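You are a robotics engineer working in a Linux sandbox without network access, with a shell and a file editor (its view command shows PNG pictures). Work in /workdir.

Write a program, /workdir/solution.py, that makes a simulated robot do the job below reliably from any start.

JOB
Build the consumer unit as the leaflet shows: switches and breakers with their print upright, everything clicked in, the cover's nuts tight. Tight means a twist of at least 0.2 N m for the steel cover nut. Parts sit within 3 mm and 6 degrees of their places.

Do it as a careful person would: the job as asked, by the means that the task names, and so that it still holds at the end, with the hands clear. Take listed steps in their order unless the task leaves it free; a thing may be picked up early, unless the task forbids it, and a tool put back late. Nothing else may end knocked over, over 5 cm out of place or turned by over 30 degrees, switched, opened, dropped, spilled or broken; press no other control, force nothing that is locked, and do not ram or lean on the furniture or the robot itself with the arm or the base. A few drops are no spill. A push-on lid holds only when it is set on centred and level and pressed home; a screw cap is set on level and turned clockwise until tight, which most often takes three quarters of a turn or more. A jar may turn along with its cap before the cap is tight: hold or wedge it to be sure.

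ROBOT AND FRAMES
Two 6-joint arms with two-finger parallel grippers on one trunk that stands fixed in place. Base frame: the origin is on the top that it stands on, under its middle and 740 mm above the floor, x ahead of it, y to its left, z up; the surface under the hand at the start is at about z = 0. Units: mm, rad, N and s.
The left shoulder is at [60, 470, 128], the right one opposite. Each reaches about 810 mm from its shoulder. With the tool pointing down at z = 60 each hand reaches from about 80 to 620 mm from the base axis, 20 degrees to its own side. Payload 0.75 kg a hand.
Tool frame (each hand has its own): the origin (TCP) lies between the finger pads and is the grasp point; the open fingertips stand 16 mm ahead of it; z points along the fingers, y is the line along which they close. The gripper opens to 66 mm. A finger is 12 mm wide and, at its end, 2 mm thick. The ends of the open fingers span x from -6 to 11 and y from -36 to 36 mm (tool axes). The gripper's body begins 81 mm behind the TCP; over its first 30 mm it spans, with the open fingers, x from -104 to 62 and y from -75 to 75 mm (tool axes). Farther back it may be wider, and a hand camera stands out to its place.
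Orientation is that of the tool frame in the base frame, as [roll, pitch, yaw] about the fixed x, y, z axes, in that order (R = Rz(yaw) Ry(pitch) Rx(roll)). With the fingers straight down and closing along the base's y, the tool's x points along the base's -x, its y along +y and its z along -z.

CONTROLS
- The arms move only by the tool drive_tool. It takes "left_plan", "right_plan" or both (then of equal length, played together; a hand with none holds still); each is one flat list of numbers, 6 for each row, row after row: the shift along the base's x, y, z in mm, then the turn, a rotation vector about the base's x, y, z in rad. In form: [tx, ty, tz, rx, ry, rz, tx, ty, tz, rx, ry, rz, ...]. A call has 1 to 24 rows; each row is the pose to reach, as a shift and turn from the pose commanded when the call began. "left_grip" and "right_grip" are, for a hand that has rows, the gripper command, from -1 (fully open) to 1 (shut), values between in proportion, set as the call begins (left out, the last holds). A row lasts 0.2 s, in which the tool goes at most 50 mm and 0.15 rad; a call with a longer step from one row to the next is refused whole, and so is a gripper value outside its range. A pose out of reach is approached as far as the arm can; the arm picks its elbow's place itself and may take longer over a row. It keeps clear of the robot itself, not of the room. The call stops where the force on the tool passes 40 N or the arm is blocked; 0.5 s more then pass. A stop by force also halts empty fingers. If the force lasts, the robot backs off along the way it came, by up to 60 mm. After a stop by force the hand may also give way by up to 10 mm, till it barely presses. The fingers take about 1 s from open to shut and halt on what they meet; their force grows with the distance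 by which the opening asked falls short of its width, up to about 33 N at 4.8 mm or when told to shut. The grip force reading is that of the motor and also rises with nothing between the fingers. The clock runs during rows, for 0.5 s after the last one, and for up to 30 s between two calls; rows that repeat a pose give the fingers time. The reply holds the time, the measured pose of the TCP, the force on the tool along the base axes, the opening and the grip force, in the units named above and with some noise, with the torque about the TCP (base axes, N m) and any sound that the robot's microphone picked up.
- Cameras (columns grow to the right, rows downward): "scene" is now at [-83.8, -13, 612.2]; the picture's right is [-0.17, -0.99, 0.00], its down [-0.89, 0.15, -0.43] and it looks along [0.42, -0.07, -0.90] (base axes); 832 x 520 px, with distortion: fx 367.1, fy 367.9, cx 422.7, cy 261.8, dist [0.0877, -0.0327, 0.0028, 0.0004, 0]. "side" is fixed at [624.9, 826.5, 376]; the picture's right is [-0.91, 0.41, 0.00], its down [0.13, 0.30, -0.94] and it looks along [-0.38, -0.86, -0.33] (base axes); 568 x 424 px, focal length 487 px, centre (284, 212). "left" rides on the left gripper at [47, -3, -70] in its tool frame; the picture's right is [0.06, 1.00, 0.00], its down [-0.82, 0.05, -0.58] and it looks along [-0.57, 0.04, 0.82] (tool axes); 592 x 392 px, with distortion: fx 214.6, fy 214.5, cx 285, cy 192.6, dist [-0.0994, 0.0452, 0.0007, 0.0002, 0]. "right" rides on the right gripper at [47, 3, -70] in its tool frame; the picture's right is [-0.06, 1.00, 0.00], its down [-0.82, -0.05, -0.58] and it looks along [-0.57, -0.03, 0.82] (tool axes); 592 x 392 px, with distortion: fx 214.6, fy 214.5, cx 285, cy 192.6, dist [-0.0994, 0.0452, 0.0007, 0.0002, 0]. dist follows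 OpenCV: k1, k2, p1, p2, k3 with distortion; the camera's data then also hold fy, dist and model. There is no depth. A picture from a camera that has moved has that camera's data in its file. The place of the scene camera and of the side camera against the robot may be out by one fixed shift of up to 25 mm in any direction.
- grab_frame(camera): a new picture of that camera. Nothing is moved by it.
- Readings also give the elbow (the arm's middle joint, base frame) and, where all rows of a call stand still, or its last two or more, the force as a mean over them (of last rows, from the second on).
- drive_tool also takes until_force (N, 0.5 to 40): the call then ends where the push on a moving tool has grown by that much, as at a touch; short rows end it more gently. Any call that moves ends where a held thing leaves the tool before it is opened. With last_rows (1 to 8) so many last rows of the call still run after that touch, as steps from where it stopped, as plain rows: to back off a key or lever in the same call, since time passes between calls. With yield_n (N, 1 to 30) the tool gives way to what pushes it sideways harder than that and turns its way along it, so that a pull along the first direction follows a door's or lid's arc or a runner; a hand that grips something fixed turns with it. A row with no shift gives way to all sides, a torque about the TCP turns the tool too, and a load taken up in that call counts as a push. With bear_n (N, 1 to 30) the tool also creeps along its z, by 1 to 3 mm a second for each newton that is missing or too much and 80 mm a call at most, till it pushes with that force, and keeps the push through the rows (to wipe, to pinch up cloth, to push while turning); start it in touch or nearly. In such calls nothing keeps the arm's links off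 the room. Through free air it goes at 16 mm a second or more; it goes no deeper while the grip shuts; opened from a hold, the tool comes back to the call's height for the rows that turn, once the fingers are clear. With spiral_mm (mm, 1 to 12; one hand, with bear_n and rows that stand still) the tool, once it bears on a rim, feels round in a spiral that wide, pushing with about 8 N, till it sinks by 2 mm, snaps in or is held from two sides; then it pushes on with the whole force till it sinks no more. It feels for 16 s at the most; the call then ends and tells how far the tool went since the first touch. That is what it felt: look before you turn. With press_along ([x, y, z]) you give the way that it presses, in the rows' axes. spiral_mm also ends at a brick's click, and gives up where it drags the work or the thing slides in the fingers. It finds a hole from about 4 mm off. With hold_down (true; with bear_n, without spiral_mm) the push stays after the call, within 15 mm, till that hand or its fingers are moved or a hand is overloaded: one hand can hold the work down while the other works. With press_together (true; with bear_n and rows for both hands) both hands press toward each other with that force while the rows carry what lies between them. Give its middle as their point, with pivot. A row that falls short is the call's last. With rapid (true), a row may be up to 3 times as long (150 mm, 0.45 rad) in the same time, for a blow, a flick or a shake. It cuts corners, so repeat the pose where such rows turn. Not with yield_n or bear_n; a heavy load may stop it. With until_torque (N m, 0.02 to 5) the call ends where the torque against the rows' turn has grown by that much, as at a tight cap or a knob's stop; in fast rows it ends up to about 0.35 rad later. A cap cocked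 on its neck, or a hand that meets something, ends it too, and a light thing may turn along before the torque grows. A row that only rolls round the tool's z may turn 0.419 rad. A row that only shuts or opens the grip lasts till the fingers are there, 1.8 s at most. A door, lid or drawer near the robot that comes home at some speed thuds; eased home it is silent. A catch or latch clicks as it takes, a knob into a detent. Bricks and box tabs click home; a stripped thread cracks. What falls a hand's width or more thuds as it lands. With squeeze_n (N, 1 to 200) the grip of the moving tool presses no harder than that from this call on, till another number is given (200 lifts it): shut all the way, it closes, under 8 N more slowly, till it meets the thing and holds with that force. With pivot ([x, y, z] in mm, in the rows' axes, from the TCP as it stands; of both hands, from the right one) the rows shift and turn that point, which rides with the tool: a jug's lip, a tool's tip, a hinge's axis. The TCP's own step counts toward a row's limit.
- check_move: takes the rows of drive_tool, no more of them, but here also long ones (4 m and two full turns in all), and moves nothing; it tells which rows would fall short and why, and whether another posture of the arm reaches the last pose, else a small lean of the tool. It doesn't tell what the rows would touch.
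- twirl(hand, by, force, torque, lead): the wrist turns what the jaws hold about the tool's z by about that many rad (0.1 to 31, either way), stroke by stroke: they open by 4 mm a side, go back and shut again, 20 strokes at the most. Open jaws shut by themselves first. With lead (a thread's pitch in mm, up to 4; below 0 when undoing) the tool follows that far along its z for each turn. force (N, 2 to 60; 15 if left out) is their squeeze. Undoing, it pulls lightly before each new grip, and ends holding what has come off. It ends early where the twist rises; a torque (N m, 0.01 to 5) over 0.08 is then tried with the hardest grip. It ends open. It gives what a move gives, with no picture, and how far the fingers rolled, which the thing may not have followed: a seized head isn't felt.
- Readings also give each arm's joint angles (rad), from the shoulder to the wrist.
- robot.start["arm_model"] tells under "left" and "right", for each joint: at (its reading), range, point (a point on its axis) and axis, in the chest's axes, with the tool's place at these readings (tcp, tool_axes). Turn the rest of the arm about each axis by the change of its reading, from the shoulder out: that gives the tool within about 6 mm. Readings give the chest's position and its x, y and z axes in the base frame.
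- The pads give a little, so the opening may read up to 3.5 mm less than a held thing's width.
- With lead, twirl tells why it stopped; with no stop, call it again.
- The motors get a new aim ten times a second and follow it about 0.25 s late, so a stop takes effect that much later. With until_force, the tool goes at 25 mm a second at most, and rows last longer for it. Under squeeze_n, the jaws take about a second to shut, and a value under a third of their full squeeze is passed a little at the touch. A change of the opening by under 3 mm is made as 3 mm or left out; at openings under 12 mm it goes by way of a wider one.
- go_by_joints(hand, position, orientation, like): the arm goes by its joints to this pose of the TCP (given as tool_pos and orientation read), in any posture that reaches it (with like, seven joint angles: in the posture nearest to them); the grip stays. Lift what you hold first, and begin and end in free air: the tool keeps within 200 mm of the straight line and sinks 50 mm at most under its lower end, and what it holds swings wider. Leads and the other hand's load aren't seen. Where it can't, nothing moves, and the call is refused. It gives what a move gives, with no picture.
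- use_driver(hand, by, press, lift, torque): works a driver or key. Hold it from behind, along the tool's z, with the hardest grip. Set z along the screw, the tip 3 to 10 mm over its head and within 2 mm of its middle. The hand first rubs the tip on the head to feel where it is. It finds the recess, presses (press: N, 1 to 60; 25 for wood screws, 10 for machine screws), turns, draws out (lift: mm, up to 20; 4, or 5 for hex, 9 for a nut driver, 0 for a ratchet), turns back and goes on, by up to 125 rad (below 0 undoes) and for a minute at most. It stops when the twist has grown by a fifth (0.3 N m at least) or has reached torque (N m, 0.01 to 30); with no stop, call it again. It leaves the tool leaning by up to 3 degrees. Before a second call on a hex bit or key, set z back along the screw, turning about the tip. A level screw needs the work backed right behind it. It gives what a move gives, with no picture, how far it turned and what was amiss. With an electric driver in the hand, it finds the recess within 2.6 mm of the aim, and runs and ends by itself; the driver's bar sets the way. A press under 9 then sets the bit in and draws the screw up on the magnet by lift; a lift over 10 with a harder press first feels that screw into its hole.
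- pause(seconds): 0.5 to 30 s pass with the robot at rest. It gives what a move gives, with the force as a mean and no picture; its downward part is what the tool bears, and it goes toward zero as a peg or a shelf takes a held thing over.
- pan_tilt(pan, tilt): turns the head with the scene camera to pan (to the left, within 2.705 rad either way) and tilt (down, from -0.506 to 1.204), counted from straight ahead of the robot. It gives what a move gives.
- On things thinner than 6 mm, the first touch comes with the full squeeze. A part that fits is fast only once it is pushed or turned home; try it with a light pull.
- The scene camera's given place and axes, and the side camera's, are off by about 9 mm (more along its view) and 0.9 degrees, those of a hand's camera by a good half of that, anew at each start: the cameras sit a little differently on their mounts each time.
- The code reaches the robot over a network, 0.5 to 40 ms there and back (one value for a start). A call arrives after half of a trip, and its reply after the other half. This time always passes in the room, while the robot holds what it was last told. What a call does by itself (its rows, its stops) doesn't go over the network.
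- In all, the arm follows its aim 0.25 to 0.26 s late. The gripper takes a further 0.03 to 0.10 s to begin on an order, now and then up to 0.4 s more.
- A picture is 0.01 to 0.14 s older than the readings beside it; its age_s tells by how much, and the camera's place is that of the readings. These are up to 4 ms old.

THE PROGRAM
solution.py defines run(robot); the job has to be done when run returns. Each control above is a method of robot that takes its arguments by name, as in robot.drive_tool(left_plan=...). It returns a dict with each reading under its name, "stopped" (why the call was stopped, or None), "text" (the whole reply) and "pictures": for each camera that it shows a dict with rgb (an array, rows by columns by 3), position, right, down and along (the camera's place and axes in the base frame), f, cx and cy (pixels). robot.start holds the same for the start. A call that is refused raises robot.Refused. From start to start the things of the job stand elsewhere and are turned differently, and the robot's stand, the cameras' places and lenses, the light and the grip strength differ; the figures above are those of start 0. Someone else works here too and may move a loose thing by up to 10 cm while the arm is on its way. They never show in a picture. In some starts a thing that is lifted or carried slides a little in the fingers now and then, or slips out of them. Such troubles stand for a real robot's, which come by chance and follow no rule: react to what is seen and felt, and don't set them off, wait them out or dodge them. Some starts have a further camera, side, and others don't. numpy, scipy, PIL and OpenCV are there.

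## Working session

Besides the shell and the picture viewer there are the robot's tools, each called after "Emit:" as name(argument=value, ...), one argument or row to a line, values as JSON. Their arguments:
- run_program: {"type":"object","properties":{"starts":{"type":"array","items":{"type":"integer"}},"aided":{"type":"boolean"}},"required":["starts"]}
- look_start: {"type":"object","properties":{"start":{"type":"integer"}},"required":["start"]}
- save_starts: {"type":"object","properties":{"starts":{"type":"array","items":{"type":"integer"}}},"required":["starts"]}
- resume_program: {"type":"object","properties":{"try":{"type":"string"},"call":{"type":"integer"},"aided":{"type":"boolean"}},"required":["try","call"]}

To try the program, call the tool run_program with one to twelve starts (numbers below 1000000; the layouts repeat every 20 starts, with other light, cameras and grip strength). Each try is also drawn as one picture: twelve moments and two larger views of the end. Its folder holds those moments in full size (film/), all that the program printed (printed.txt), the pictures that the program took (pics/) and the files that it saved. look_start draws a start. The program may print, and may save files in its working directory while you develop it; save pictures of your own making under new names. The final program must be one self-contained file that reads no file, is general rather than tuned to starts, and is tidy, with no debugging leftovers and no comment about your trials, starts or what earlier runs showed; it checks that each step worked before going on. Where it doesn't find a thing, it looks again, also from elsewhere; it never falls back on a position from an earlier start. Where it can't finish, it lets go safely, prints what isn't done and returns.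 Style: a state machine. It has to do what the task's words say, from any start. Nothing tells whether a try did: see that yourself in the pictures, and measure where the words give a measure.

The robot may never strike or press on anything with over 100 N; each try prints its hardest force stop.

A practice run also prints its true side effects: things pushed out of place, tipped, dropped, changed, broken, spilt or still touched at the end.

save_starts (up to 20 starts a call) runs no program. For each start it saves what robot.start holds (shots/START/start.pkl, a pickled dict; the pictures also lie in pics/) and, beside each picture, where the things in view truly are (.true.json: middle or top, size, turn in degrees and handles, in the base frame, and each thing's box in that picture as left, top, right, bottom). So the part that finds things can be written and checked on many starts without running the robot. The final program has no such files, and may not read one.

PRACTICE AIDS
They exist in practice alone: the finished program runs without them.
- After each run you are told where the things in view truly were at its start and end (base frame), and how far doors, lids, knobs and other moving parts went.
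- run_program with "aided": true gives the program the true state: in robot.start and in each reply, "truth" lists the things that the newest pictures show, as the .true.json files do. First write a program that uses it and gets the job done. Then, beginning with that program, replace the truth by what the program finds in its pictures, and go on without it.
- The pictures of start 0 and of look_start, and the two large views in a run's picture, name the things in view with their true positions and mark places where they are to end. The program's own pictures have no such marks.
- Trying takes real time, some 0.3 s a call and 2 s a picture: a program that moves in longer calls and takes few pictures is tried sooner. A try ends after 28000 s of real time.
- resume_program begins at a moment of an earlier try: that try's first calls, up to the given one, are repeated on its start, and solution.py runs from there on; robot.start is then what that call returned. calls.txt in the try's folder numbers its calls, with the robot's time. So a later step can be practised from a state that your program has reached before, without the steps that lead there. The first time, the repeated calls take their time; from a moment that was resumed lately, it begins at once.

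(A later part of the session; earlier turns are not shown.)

```bash
cd /workdir; ls -la . src dev tmp | head -120; wc -l src/*.py
```

```text
.:
total 52
drwxr-xr-x  9 agent agent 4096 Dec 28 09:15 .
drwxr-xr-x 22 root  root  4096 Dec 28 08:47 ..
drwxr-xr-x  3 agent agent 4096 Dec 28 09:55 dev
drwxr-xr-x  2 agent agent 4096 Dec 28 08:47 pics
drwxr-xr-x 28 agent agent 4096 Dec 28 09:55 runs
drwxr-xr-x 22 agent agent 4096 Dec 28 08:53 shots
-rw-r--r--  1 agent agent 4562 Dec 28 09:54 solution.py
drwxr-xr-x  2 agent agent 4096 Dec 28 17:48 src
drwxr-xr-x  3 agent agent 4096 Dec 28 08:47 start0
drwxr-xr-x  2 agent agent 4096 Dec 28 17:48 tmp

dev:
total 44
drwxr-xr-x 3 agent agent 4096 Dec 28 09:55 .
drwxr-xr-x 9 agent agent 4096 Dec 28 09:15 ..
drwxr-xr-x 2 agent agent 4096 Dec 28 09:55 __pycache__
-rw-r--r-- 1 agent agent 4077 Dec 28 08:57 k0.py
-rw-r--r-- 1 agent agent 1882 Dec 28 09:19 k1.py
-rw-r--r-- 1 agent agent 1530 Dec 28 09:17 mk.py
-rw-r--r-- 1 agent agent 1010 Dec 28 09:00 mont.py
-rw-r--r-- 1 agent agent 5974 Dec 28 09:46 pf.py
-rw-r--r-- 1 agent agent 5543 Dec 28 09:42 pm.py

src:
total 72
drwxr-xr-x 2 agent agent  4096 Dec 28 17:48 .
drwxr-xr-x 9 agent agent  4096 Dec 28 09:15 ..
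-rw-r--r-- 1 agent agent  2698 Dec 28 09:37 a_geometry.py
-rw-r--r-- 1 agent agent  7664 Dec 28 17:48 b_solids.py
-rw-r--r-- 1 agent agent  3690 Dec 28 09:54 c0_arm.py
-rw-r--r-- 1 agent agent  1574 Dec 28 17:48 c1_gripper.py
-rw-r--r-- 1 agent agent  4597 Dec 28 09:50 c2_parts.py
-rw-r--r-- 1 agent agent  3266 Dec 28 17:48 c3_kinds.py
-rw-r--r-- 1 agent agent 16120 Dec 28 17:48 d_vision.py
-rw-r--r-- 1 agent agent  3673 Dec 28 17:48 e_belief.py
-rw-r--r-- 1 agent agent 11022 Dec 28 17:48 f_view.py

tmp:
total 16228
drwxr-xr-x 2 agent agent    4096 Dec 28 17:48 .
drwxr-xr-x 9 agent agent    4096 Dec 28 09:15 ..
-rw-r--r-- 1 agent agent 1627441 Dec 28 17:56 a.png
-rw-r--r-- 1 agent agent  335464 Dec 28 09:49 b.png
-rw-r--r-- 1 agent agent  117093 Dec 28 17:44 cal.pkl
-rw-r--r-- 1 agent agent    1034 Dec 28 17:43 cal.py
-rw-r--r-- 1 agent agent    1977 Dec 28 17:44 cal2.py
-rw-r--r-- 1 agent agent 4446725 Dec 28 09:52 col.pkl
-rw-r--r-- 1 agent agent    2953 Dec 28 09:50 col.py
-rw-r--r-- 1 agent agent     771 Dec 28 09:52 col2.py
-rw-r--r-- 1 agent agent    2798 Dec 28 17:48 det.py
-rw-r--r-- 1 agent agent    1249 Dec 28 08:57 ex1.py
-rw-r--r-- 1 agent agent    1991 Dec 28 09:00 ex2.py
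-rw-r--r-- 1 agent agent     740 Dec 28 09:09 ex3.py
-rw-r--r-- 1 agent agent    2075 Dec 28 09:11 ex4.py
-rw-r--r-- 1 agent agent    4275 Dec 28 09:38 fb.pkl
-rw-r--r-- 1 agent agent    1168 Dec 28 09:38 fb.py
-rw-r--r-- 1 agent agent    1186 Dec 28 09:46 fbar.py
-rw-r--r-- 1 agent agent    1878 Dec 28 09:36 ff.py
-rw-r--r-- 1 agent agent    1499 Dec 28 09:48 fgr.py
-rw-r--r-- 1 agent agent     633 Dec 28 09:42 fm.py
-rw-r--r-- 1 agent agent    1605 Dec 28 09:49 fmat.py
-rw-r--r-- 1 agent agent    3911 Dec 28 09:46 fmod.pkl
-rw-r--r-- 1 agent agent    1992 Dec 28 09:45 fmod.py
-rw-r--r-- 1 agent agent    1637 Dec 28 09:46 fmod2.py
-rw-r--r-- 1 agent agent    2324 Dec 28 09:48 fnut.py
-rw-r--r-- 1 agent agent    1026 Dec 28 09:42 fs.py
-rw-r--r-- 1 agent agent    1066 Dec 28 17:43 lag.py
-rw-r--r-- 1 agent agent    1175 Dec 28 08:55 leaf.py
-rw-r--r-- 1 agent agent 2940671 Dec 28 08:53 m0.png
-rw-r--r-- 1 agent agent 2906832 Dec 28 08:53 m1.png
-rw-r--r-- 1 agent agent 3003811 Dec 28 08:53 m2.png
-rw-r--r-- 1 agent agent 1047618 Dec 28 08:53 m3.png
-rw-r--r-- 1 agent agent    1240 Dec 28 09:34 rect.py
-rw-r--r-- 1 agent agent     390 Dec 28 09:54 t.py
-rw-r--r-- 1 agent agent   33019 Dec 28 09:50 truth.pkl
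-rw-r--r-- 1 agent agent   25958 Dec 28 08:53 truth.txt
  108 src/a_geometry.py
  151 src/b_solids.py
   71 src/c0_arm.py
   35 src/c1_gripper.py
   89 src/c2_parts.py
   54 src/c3_kinds.py
  285 src/d_vision.py
  100 src/e_belief.py
  206 src/f_view.py
 1099 total
```

```bash
cd /workdir; cat src/a_geometry.py src/b_solids.py src/c0_arm.py src/c1_gripper.py
```

```text
"""Builds the consumer unit that the leaflet shows.

The parts are found by fitting solid models to the edges in the pictures; the same fits calibrate
the soft arms while they work. A planner strings picks, hand-overs and set-downs together until a
hand holds a part the way it goes in, and a state machine carries that out and checks each step.
Lengths are in mm, angles in rad, poses are 4 x 4 matrices.
"""
import functools
import itertools
import math
from math import pi, radians

import cv2
import numpy as np
from numpy.linalg import norm
from scipy.spatial import ConvexHull
from scipy.spatial.transform import Rotation

cv2.setNumThreads(1)


# ---------------------------------------------------------------- poses

UP = np.array([0.0, 0.0, 1.0])


def rot_x(a):
    c, s = math.cos(a), math.sin(a)
    return np.array([[1, 0, 0], [0, c, -s], [0, s, c]])


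def rot_y(a):
    c, s = math.cos(a), math.sin(a)
    return np.array([[c, 0, s], [0, 1, 0], [-s, 0, c]])


def rot_z(a):
    c, s = math.cos(a), math.sin(a)
    return np.array([[c, -s, 0], [s, c, 0], [0, 0, 1]])


def rot(vector):
    return cv2.Rodrigues(np.asarray(vector, float))[0]


def turn_of(R):
    """The rotation vector of a rotation matrix."""
    v = np.array([R[2, 1] - R[1, 2], R[0, 2] - R[2, 0], R[1, 0] - R[0, 1]]) / 2
    s, c = norm(v), (R[0, 0] + R[1, 1] + R[2, 2] - 1) / 2
    if c < -0.9:
        return Rotation.from_matrix(R[:3, :3]).as_rotvec()
    return v * (math.atan2(s, c) / s) if s > 1e-9 else v


def pose(R=None, p=(0, 0, 0)):
    T = np.eye(4)
    if R is not None:
        T[:3, :3] = R
    T[:3, 3] = p
    return T


def inverse(T):
    return pose(T[:3, :3].T, -T[:3, :3].T @ T[:3, 3])


def apply(T, points):
    return np.asarray(points, float) @ T[:3, :3].T + T[:3, 3]


def shifted(T, by):
    return pose(T[:3, :3], T[:3, 3] + by)


def nudged(T, step):
    """T shifted by step[:3] and turned about its own origin by step[3:], in the outer axes."""
    return pose(rot(step[3:]) @ T[:3, :3], T[:3, 3] + step[:3])


def difference(A, B):
    """The step that nudges B into A."""
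    return np.concatenate([A[:3, 3] - B[:3, 3], turn_of(A[:3, :3] @ B[:3, :3].T)])


def blend(A, B, share):
    return nudged(A, difference(B, A) * share)


def skew(v):
    return np.array([[0, -v[2], v[1]], [v[2], 0, -v[0]], [-v[1], v[0], 0]])


def unit(v):
    return v / (norm(v, axis=-1, keepdims=True) + 1e-12)


def wrapped(a):
    return (a + pi) % (2 * pi) - pi


def heading(v):
    return math.atan2(v[1], v[0])


def rot_between(a, b):
    """The shortest rotation that takes the direction a to b."""
    axis = np.cross(a, b)
    return rot(unit(axis) * math.atan2(norm(axis), np.dot(a, b)))


# ---------------------------------------------------------------- solid models

# A material's look under white light: the logs of red and of blue over green, how far these may
# stray, and the range of its brightest channel.
MATERIALS = {
    'white': (0.00, 0.00, 0.05, 80, 300),
    'grey': (-0.02, 0.04, 0.045, 50, 200),
    'rail': (0.01, 0.00, 0.05, 60, 185),
    'black': (0.00, 0.03, 0.055, 0, 75),
    'steel': (0.02, 0.00, 0.06, 30, 300),
    'brass': (0.16, -0.52, 0.18, 45, 300),
    'copper': (0.45, -0.35, 0.17, 40, 300),
    'orange': (0.62, -0.52, 0.15, 55, 300),
    'red': (0.95, -0.10, 0.22, 50, 300),
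    'yellow': (0.15, -1.10, 0.26, 105, 300),
    'green': (-0.68, -0.45, 0.19, 35, 240),
    'blue': (-0.40, 0.55, 0.12, 55, 300),
    'mat': (-0.17, 0.21, 0.05, 35, 185),
    'wood': (0.15, -0.33, 0.09, 50, 300),
    'robot': (0.00, 0.00, 0.12, 0, 135),
}
MATERIAL = {name: i for i, name in enumerate(MATERIALS)}
LOOKS = np.array(list(MATERIALS.values()), np.float32)
NOTHING = -1


def box(x, y, z, material):
    return np.array(list(itertools.product(x, y, z)), float), material


def slab(x, profile, material):
    """A convex profile in y and z, drawn out along x."""
    return np.array([(a, y, z) for a in x for y, z in profile], float), material


def lathe(x, y, profile, material, sides=20):
    """A convex profile of radius and z, turned about the upright through x, y."""
    angles = np.arange(sides) * 2 * pi / sides
    wider = 1 + (pi / sides) ** 2 / 3
    return np.array([(x + r * wider * math.cos(a), y + r * wider * math.sin(a), z)
                     for r, z in profile for a in angles]), material


def ring(x, y, profile, material, sides=16):
    angles = np.arange(sides + 1) * 2 * pi / sides
    wider = 1 + (pi / sides) ** 2 / 3
    return [(np.array([(x + r * wider * math.cos(a), y + r * wider * math.sin(a), z)
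                       for r, z in profile for a in angles[i:i + 2]]), material) for i in range(sides)]


def facets(corners):
    """The planes, the edges and the triangles of a convex solid."""
    hull = ConvexHull(corners)
    planes, of_triangle = [], []
    for equation in hull.equations:
        same = [i for i, p in enumerate(planes) if np.abs(p - equation).max() < 1e-5]
        of_triangle.append(same[0] if same else len(planes))
        if not same:
            planes.append(equation)
    edges = []
    for i, (triangle, neighbours) in enumerate(zip(hull.simplices, hull.neighbors)):
        for k, j in enumerate(neighbours):
            if i < j and of_triangle[i] != of_triangle[j]:
                edges.append((corners[np.delete(triangle, k)], hull.equations[i, :3], hull.equations[j, :3]))
    return np.array(planes), edges, [(corners[t], e[:3]) for t, e in zip(hull.simplices, hull.equations)]


class Shape:
    """A union of convex solids, with points spread over its edges, its faces and lines drawn on top."""

    def __init__(self, solids, pitch=1.2, lowest=-np.inf, lines=()):
        def strewn(a, b, left, right):
            n = max(1, round(norm(b - a) / pitch))
            return [(*(a + (b - a) * (i + 0.5) / n), *((b - a) / n), *left, *right) for i in range(n)]

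        planes, first, paint, face_rows = [], [], [], []
        edge_rows = [row for ends in lines for row in strewn(*np.array(ends, float), UP, UP)]
        draw = np.random.default_rng(0)
        for corners, material in solids:
            own, edges, triangles = facets(corners)
            first.append(len(paint))
            planes.append(own)
            paint += [MATERIAL[material]] * len(own)
            for ends, left, right in edges:
                edge_rows += strewn(*ends, left, right)
            for (a, b, c), normal in triangles:
                n = int(norm(np.cross(b - a, c - a)) / 2 / (2.5 * pitch) ** 2 + draw.random())
                face_rows += [(*p, *normal, MATERIAL[material])
                              for p in draw.dirichlet((1, 1, 1), n) @ np.array([a, b, c])]
        self.solids = solids
        self.planes = np.vstack(planes).astype(np.float32)
        self.first, self.paint = np.array(first), np.array(paint)
        self.corners = np.vstack([corners for corners, _ in solids])
        self.low, self.high = self.corners.min(0), self.corners.max(0)
        self.middle, self.radius = (self.low + self.high) / 2, norm(self.high - self.low) / 2
        self.solid_middle = np.array([(c.min(0) + c.max(0)) / 2 for c, _ in solids])
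        self.solid_radius = np.array([norm(c.max(0) - c.min(0)) / 2 for c, _ in solids])
        self.hull = self.corners[ConvexHull(self.corners).vertices]
        edge_rows, face_rows = np.array(edge_rows), np.array(face_rows)
        edge_rows = edge_rows[(self.distance(edge_rows[:, :3]) > -0.05) & (edge_rows[:, 2] > lowest)]
        face_rows = face_rows[self.distance(face_rows[:, :3] + 0.05 * face_rows[:, 3:6]) > 0]
        self.edge, self.run, self.left, self.right = np.split(edge_rows, 4, axis=1)
        self.drawn = (self.left == self.right).all(1)
        self.sharp = self.drawn | ((self.left * self.right).sum(1) < math.cos(radians(28)))
        self.edge_lot = np.arange(len(self.edge)) * 0.6180339887 % 1
        self.face, self.face_normal = face_rows[:, :3], face_rows[:, 3:6]
        self.face_paint, self.face_area = face_rows[:, 6].astype(int), (2.5 * pitch) ** 2
        self.face_rank = draw.random(len(face_rows)) * np.bincount(self.face_paint)[self.face_paint] ** 0.4

    def distance(self, points):
        """Roughly how far points lie outside the shape; below zero inside."""
        heights = self.planes[:, :3] @ np.asarray(points, np.float32).T + self.planes[:, 3:]
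        return np.maximum.reduceat(heights, self.first).min(0)

    def cast(self, eye, rays):
        """Where unit rays from the eye first meet the shape: the distance and the plane."""
        depth, plane = np.full(len(rays), np.inf, np.float32), np.zeros(len(rays), int)
        offset = self.solid_middle - eye
        along = rays @ offset.T
        near = ((offset ** 2).sum(1) - along ** 2 < self.solid_radius ** 2) & (along > -self.solid_radius)
        ends = np.append(self.first[1:], len(self.planes))
        heights = self.planes[:, :3] @ eye + self.planes[:, 3]
        for k in np.flatnonzero(near.any(0)):
            which, own = np.flatnonzero(near[:, k]), slice(self.first[k], ends[k])
            slope = self.planes[own, :3] @ rays[which].T + 1e-12
            at = -heights[own, None] / slope
            entering = np.where(slope < 0, at, -np.inf)
            enter, leave = entering.max(0), np.where(slope > 0, at, np.inf).min(0)
            hit = (enter < leave) & (enter > 0) & (enter < depth[which])
            depth[which[hit]] = enter[hit]
            plane[which[hit]] = entering[:, hit].argmax(0) + self.first[k]
        return depth, plane


def cast(placed, rays):
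    """Casts unit rays from a camera into shapes placed in its frame: distance, material, normal."""
    depth, paint = np.full(len(rays), np.inf, np.float32), np.full(len(rays), NOTHING)
    normal = np.zeros((len(rays), 3))
    for shape, T in placed:
        middle = apply(T, shape.middle)
        along = rays @ middle
        which = np.flatnonzero((middle @ middle - along ** 2 < shape.radius ** 2) & (along > -shape.radius))
        if len(which):
            reach, plane = shape.cast(-T[:3, :3].T @ T[:3, 3], rays[which] @ T[:3, :3])
            nearer = reach < depth[which]
            which, plane = which[nearer], plane[nearer]
            depth[which], paint[which] = reach[nearer], shape.paint[plane]
            normal[which] = shape.planes[plane, :3] @ T[:3, :3].T
    return depth, paint, normal


# ---------------------------------------------------------------- the arms' kinematics

SHOULDERS = {'left': np.array([60.0, 470.0, 128.3]), 'right': np.array([60.0, -470.0, 128.3])}
UPPER_ARM, FOREARM, HAND = np.array([60.0, 0.0, 300.0]), 300.0, 199.7
TOOL_AXES = np.array([[0.0, 0, 1], [0, 1, 0], [-1, 0, 0]])
# The joint angles used here: inside the joints' ranges, and away from a straight elbow or wrist.
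LOWEST = np.array([-2.0, -1.6, 0.42, -2.9, 0.3, -2.92])
HIGHEST = np.array([2.0, 1.15, 2.95, 2.9, 2.1, 2.92])


def turns(angles, axis):
    """Rotation matrices about the x, y or z axis for an array of angles."""
    R = np.zeros(np.shape(angles) + (3, 3))
    i, j = (axis + 1) % 3, (axis + 2) % 3
    R[..., axis, axis], R[..., i, i], R[..., j, i] = 1, np.cos(angles), np.sin(angles)
    R[..., j, j], R[..., i, j] = R[..., i, i], -R[..., j, i]
    return R


class Posture:
    """Where an arm's joints and tool are at the joint angles q, or at an array of them."""

    def __init__(self, side, q):
        q = np.moveaxis(np.asarray(q, float), -1, 0)
        upper = turns(q[0], 2) @ turns(q[1], 1)
        fore = upper @ turns(q[2] - pi / 2, 1)
        hand = fore @ turns(q[3], 0) @ turns(q[4], 1)
        self.shoulder = SHOULDERS[side] + 0 * upper[..., 0]
        self.elbow = self.shoulder + upper @ UPPER_ARM
        self.wrist = self.elbow + fore[..., 0] * FOREARM
        self.axes = [UP, upper[..., 1], upper[..., 1], fore[..., 0], hand[..., 1], hand[..., 0]]
        self.tool = np.zeros(q.shape[1:] + (4, 4))
        self.tool[..., :3, :3] = hand @ turns(q[5], 0) @ TOOL_AXES
        self.tool[..., :3, 3], self.tool[..., 3, 3] = self.wrist + hand[..., 0] * HAND, 1

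    def jacobian(self, point):
        """How a point that rides on the tool shifts and turns with each joint."""
        pivots = np.array([self.shoulder, self.shoulder, self.elbow, self.wrist, self.wrist, self.wrist])
        return np.hstack([np.cross(self.axes, point - pivots), self.axes]).T

    def loads(self):
        """The torques, in N m, that the arm's own weight puts on its joints."""
        links = ((2, 8, (self.shoulder + self.elbow) / 2), (4, 8, (self.elbow + self.wrist) / 2),
                 (6, 6, self.wrist + 70 * self.tool[:3, 2] - 8 * self.tool[:3, 0]))
        return sum(-weight * self.jacobian(middle)[2] * (np.arange(6) < joints) for joints, weight, middle in links) / 1000


def joints_for(side, tools):
    """The joint angles, elbow up, for a pose of the tool or an array of them."""
    wrist = tools[..., :3, 3] - HAND * tools[..., :3, 2] - SHOULDERS[side]
    reach, upper = norm(wrist, axis=-1), norm(UPPER_ARM)
    waist = np.arctan2(wrist[..., 1], wrist[..., 0])
    rise = np.arcsin(wrist[..., 2] / reach) + np.arccos(np.clip(
        (upper ** 2 + reach ** 2 - FOREARM ** 2) / (2 * upper * reach), -1, 1))
    pitch = np.arccos(np.clip((reach ** 2 - upper ** 2 - FOREARM ** 2) / (2 * upper * FOREARM), -1, 1)) - rise
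    shoulder = math.atan2(UPPER_ARM[2], UPPER_ARM[0]) - rise
    rest = turns(-pitch, 1) @ turns(-waist, 2) @ tools[..., :3, :3] @ TOOL_AXES.T
    return np.stack([waist, shoulder, pitch - shoulder + pi / 2, np.arctan2(rest[..., 1, 0], -rest[..., 2, 0]),
                     np.arccos(np.clip(rest[..., 0, 0], -1, 1)), np.arctan2(rest[..., 0, 1], rest[..., 0, 2])], -1)


def leeway(q):
    """How far joint angles are from the ends of their ranges; below zero outside."""
    return np.minimum(q - LOWEST, HIGHEST - q).min(-1)


def pointing(facing, lean=0.0):
    """A tool that points down, its camera looking along a heading, its fingers leaning that way."""
    return rot_z(facing) @ rot_y(-lean) @ np.diag([-1.0, 1.0, -1.0])


# ---------------------------------------------------------------- the gripper, in its tool frame

TIP = np.array([2.5, 0.0, 16.0])
OPEN = 66.0


def finger_solids(opening):
    """Both fingers: two struts each that meet in the tip, and the root behind them."""
    apex = [(0.8, 0.1, 16), (0.8, 1.0, 16), (0.8, 1.85, -1.5), (0.8, 7.9, -1.5)]
    struts = [apex + [(7.6, 0.1, 16), (7.6, 1.0, 16), (17.35, 5.3, -36), (17.65, 24.5, -36),
                      (7.8, 5.3, -36), (7.8, 24.5, -36)],
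              apex + [(-2.6, 0.1, 16), (-2.6, 1.0, 16), (-21.3, 5.2, -36), (-21.3, 20.8, -36),
                      (-10.8, 5.2, -36), (-10.8, 20.8, -36)]]
    roots = [[(x, y, z) for y in (5.3, 26.5) for x, z in outline] for outline in (
        ((7.8, -36), (17.5, -36), (24.5, -43), (27, -51), (25, -59), (18, -62)),
        ((-10.8, -36), (-21.3, -36), (-27, -52), (-25, -60), (-18, -62)),
        ((-20, -57), (20, -57), (-20, -78), (20, -78)))]
    return [((np.array(corners) + (0, opening / 2, 0)) * (1, side, 1), 'robot')
            for side in (1, -1) for corners in struts + roots]


@functools.lru_cache(maxsize=None)
def finger_shape(opening):
    return Shape(finger_solids(opening), pitch=0.7, lowest=-31)


def fingers(opening):
    return finger_shape(round(opening * 2) / 2)


# The rail, the motor, the blind housing and the camera.
HAND_BODY = [box((-30, 20), (-76, 76), (-108, -76), 'robot'), box((-38, 22), (-25, 25), (-200, -105), 'robot'),
             box((-106, -36), (-23, 23), (-140, -86), 'robot'), box((20, 64), (-17, 17), (-102, -64), 'robot')]
```

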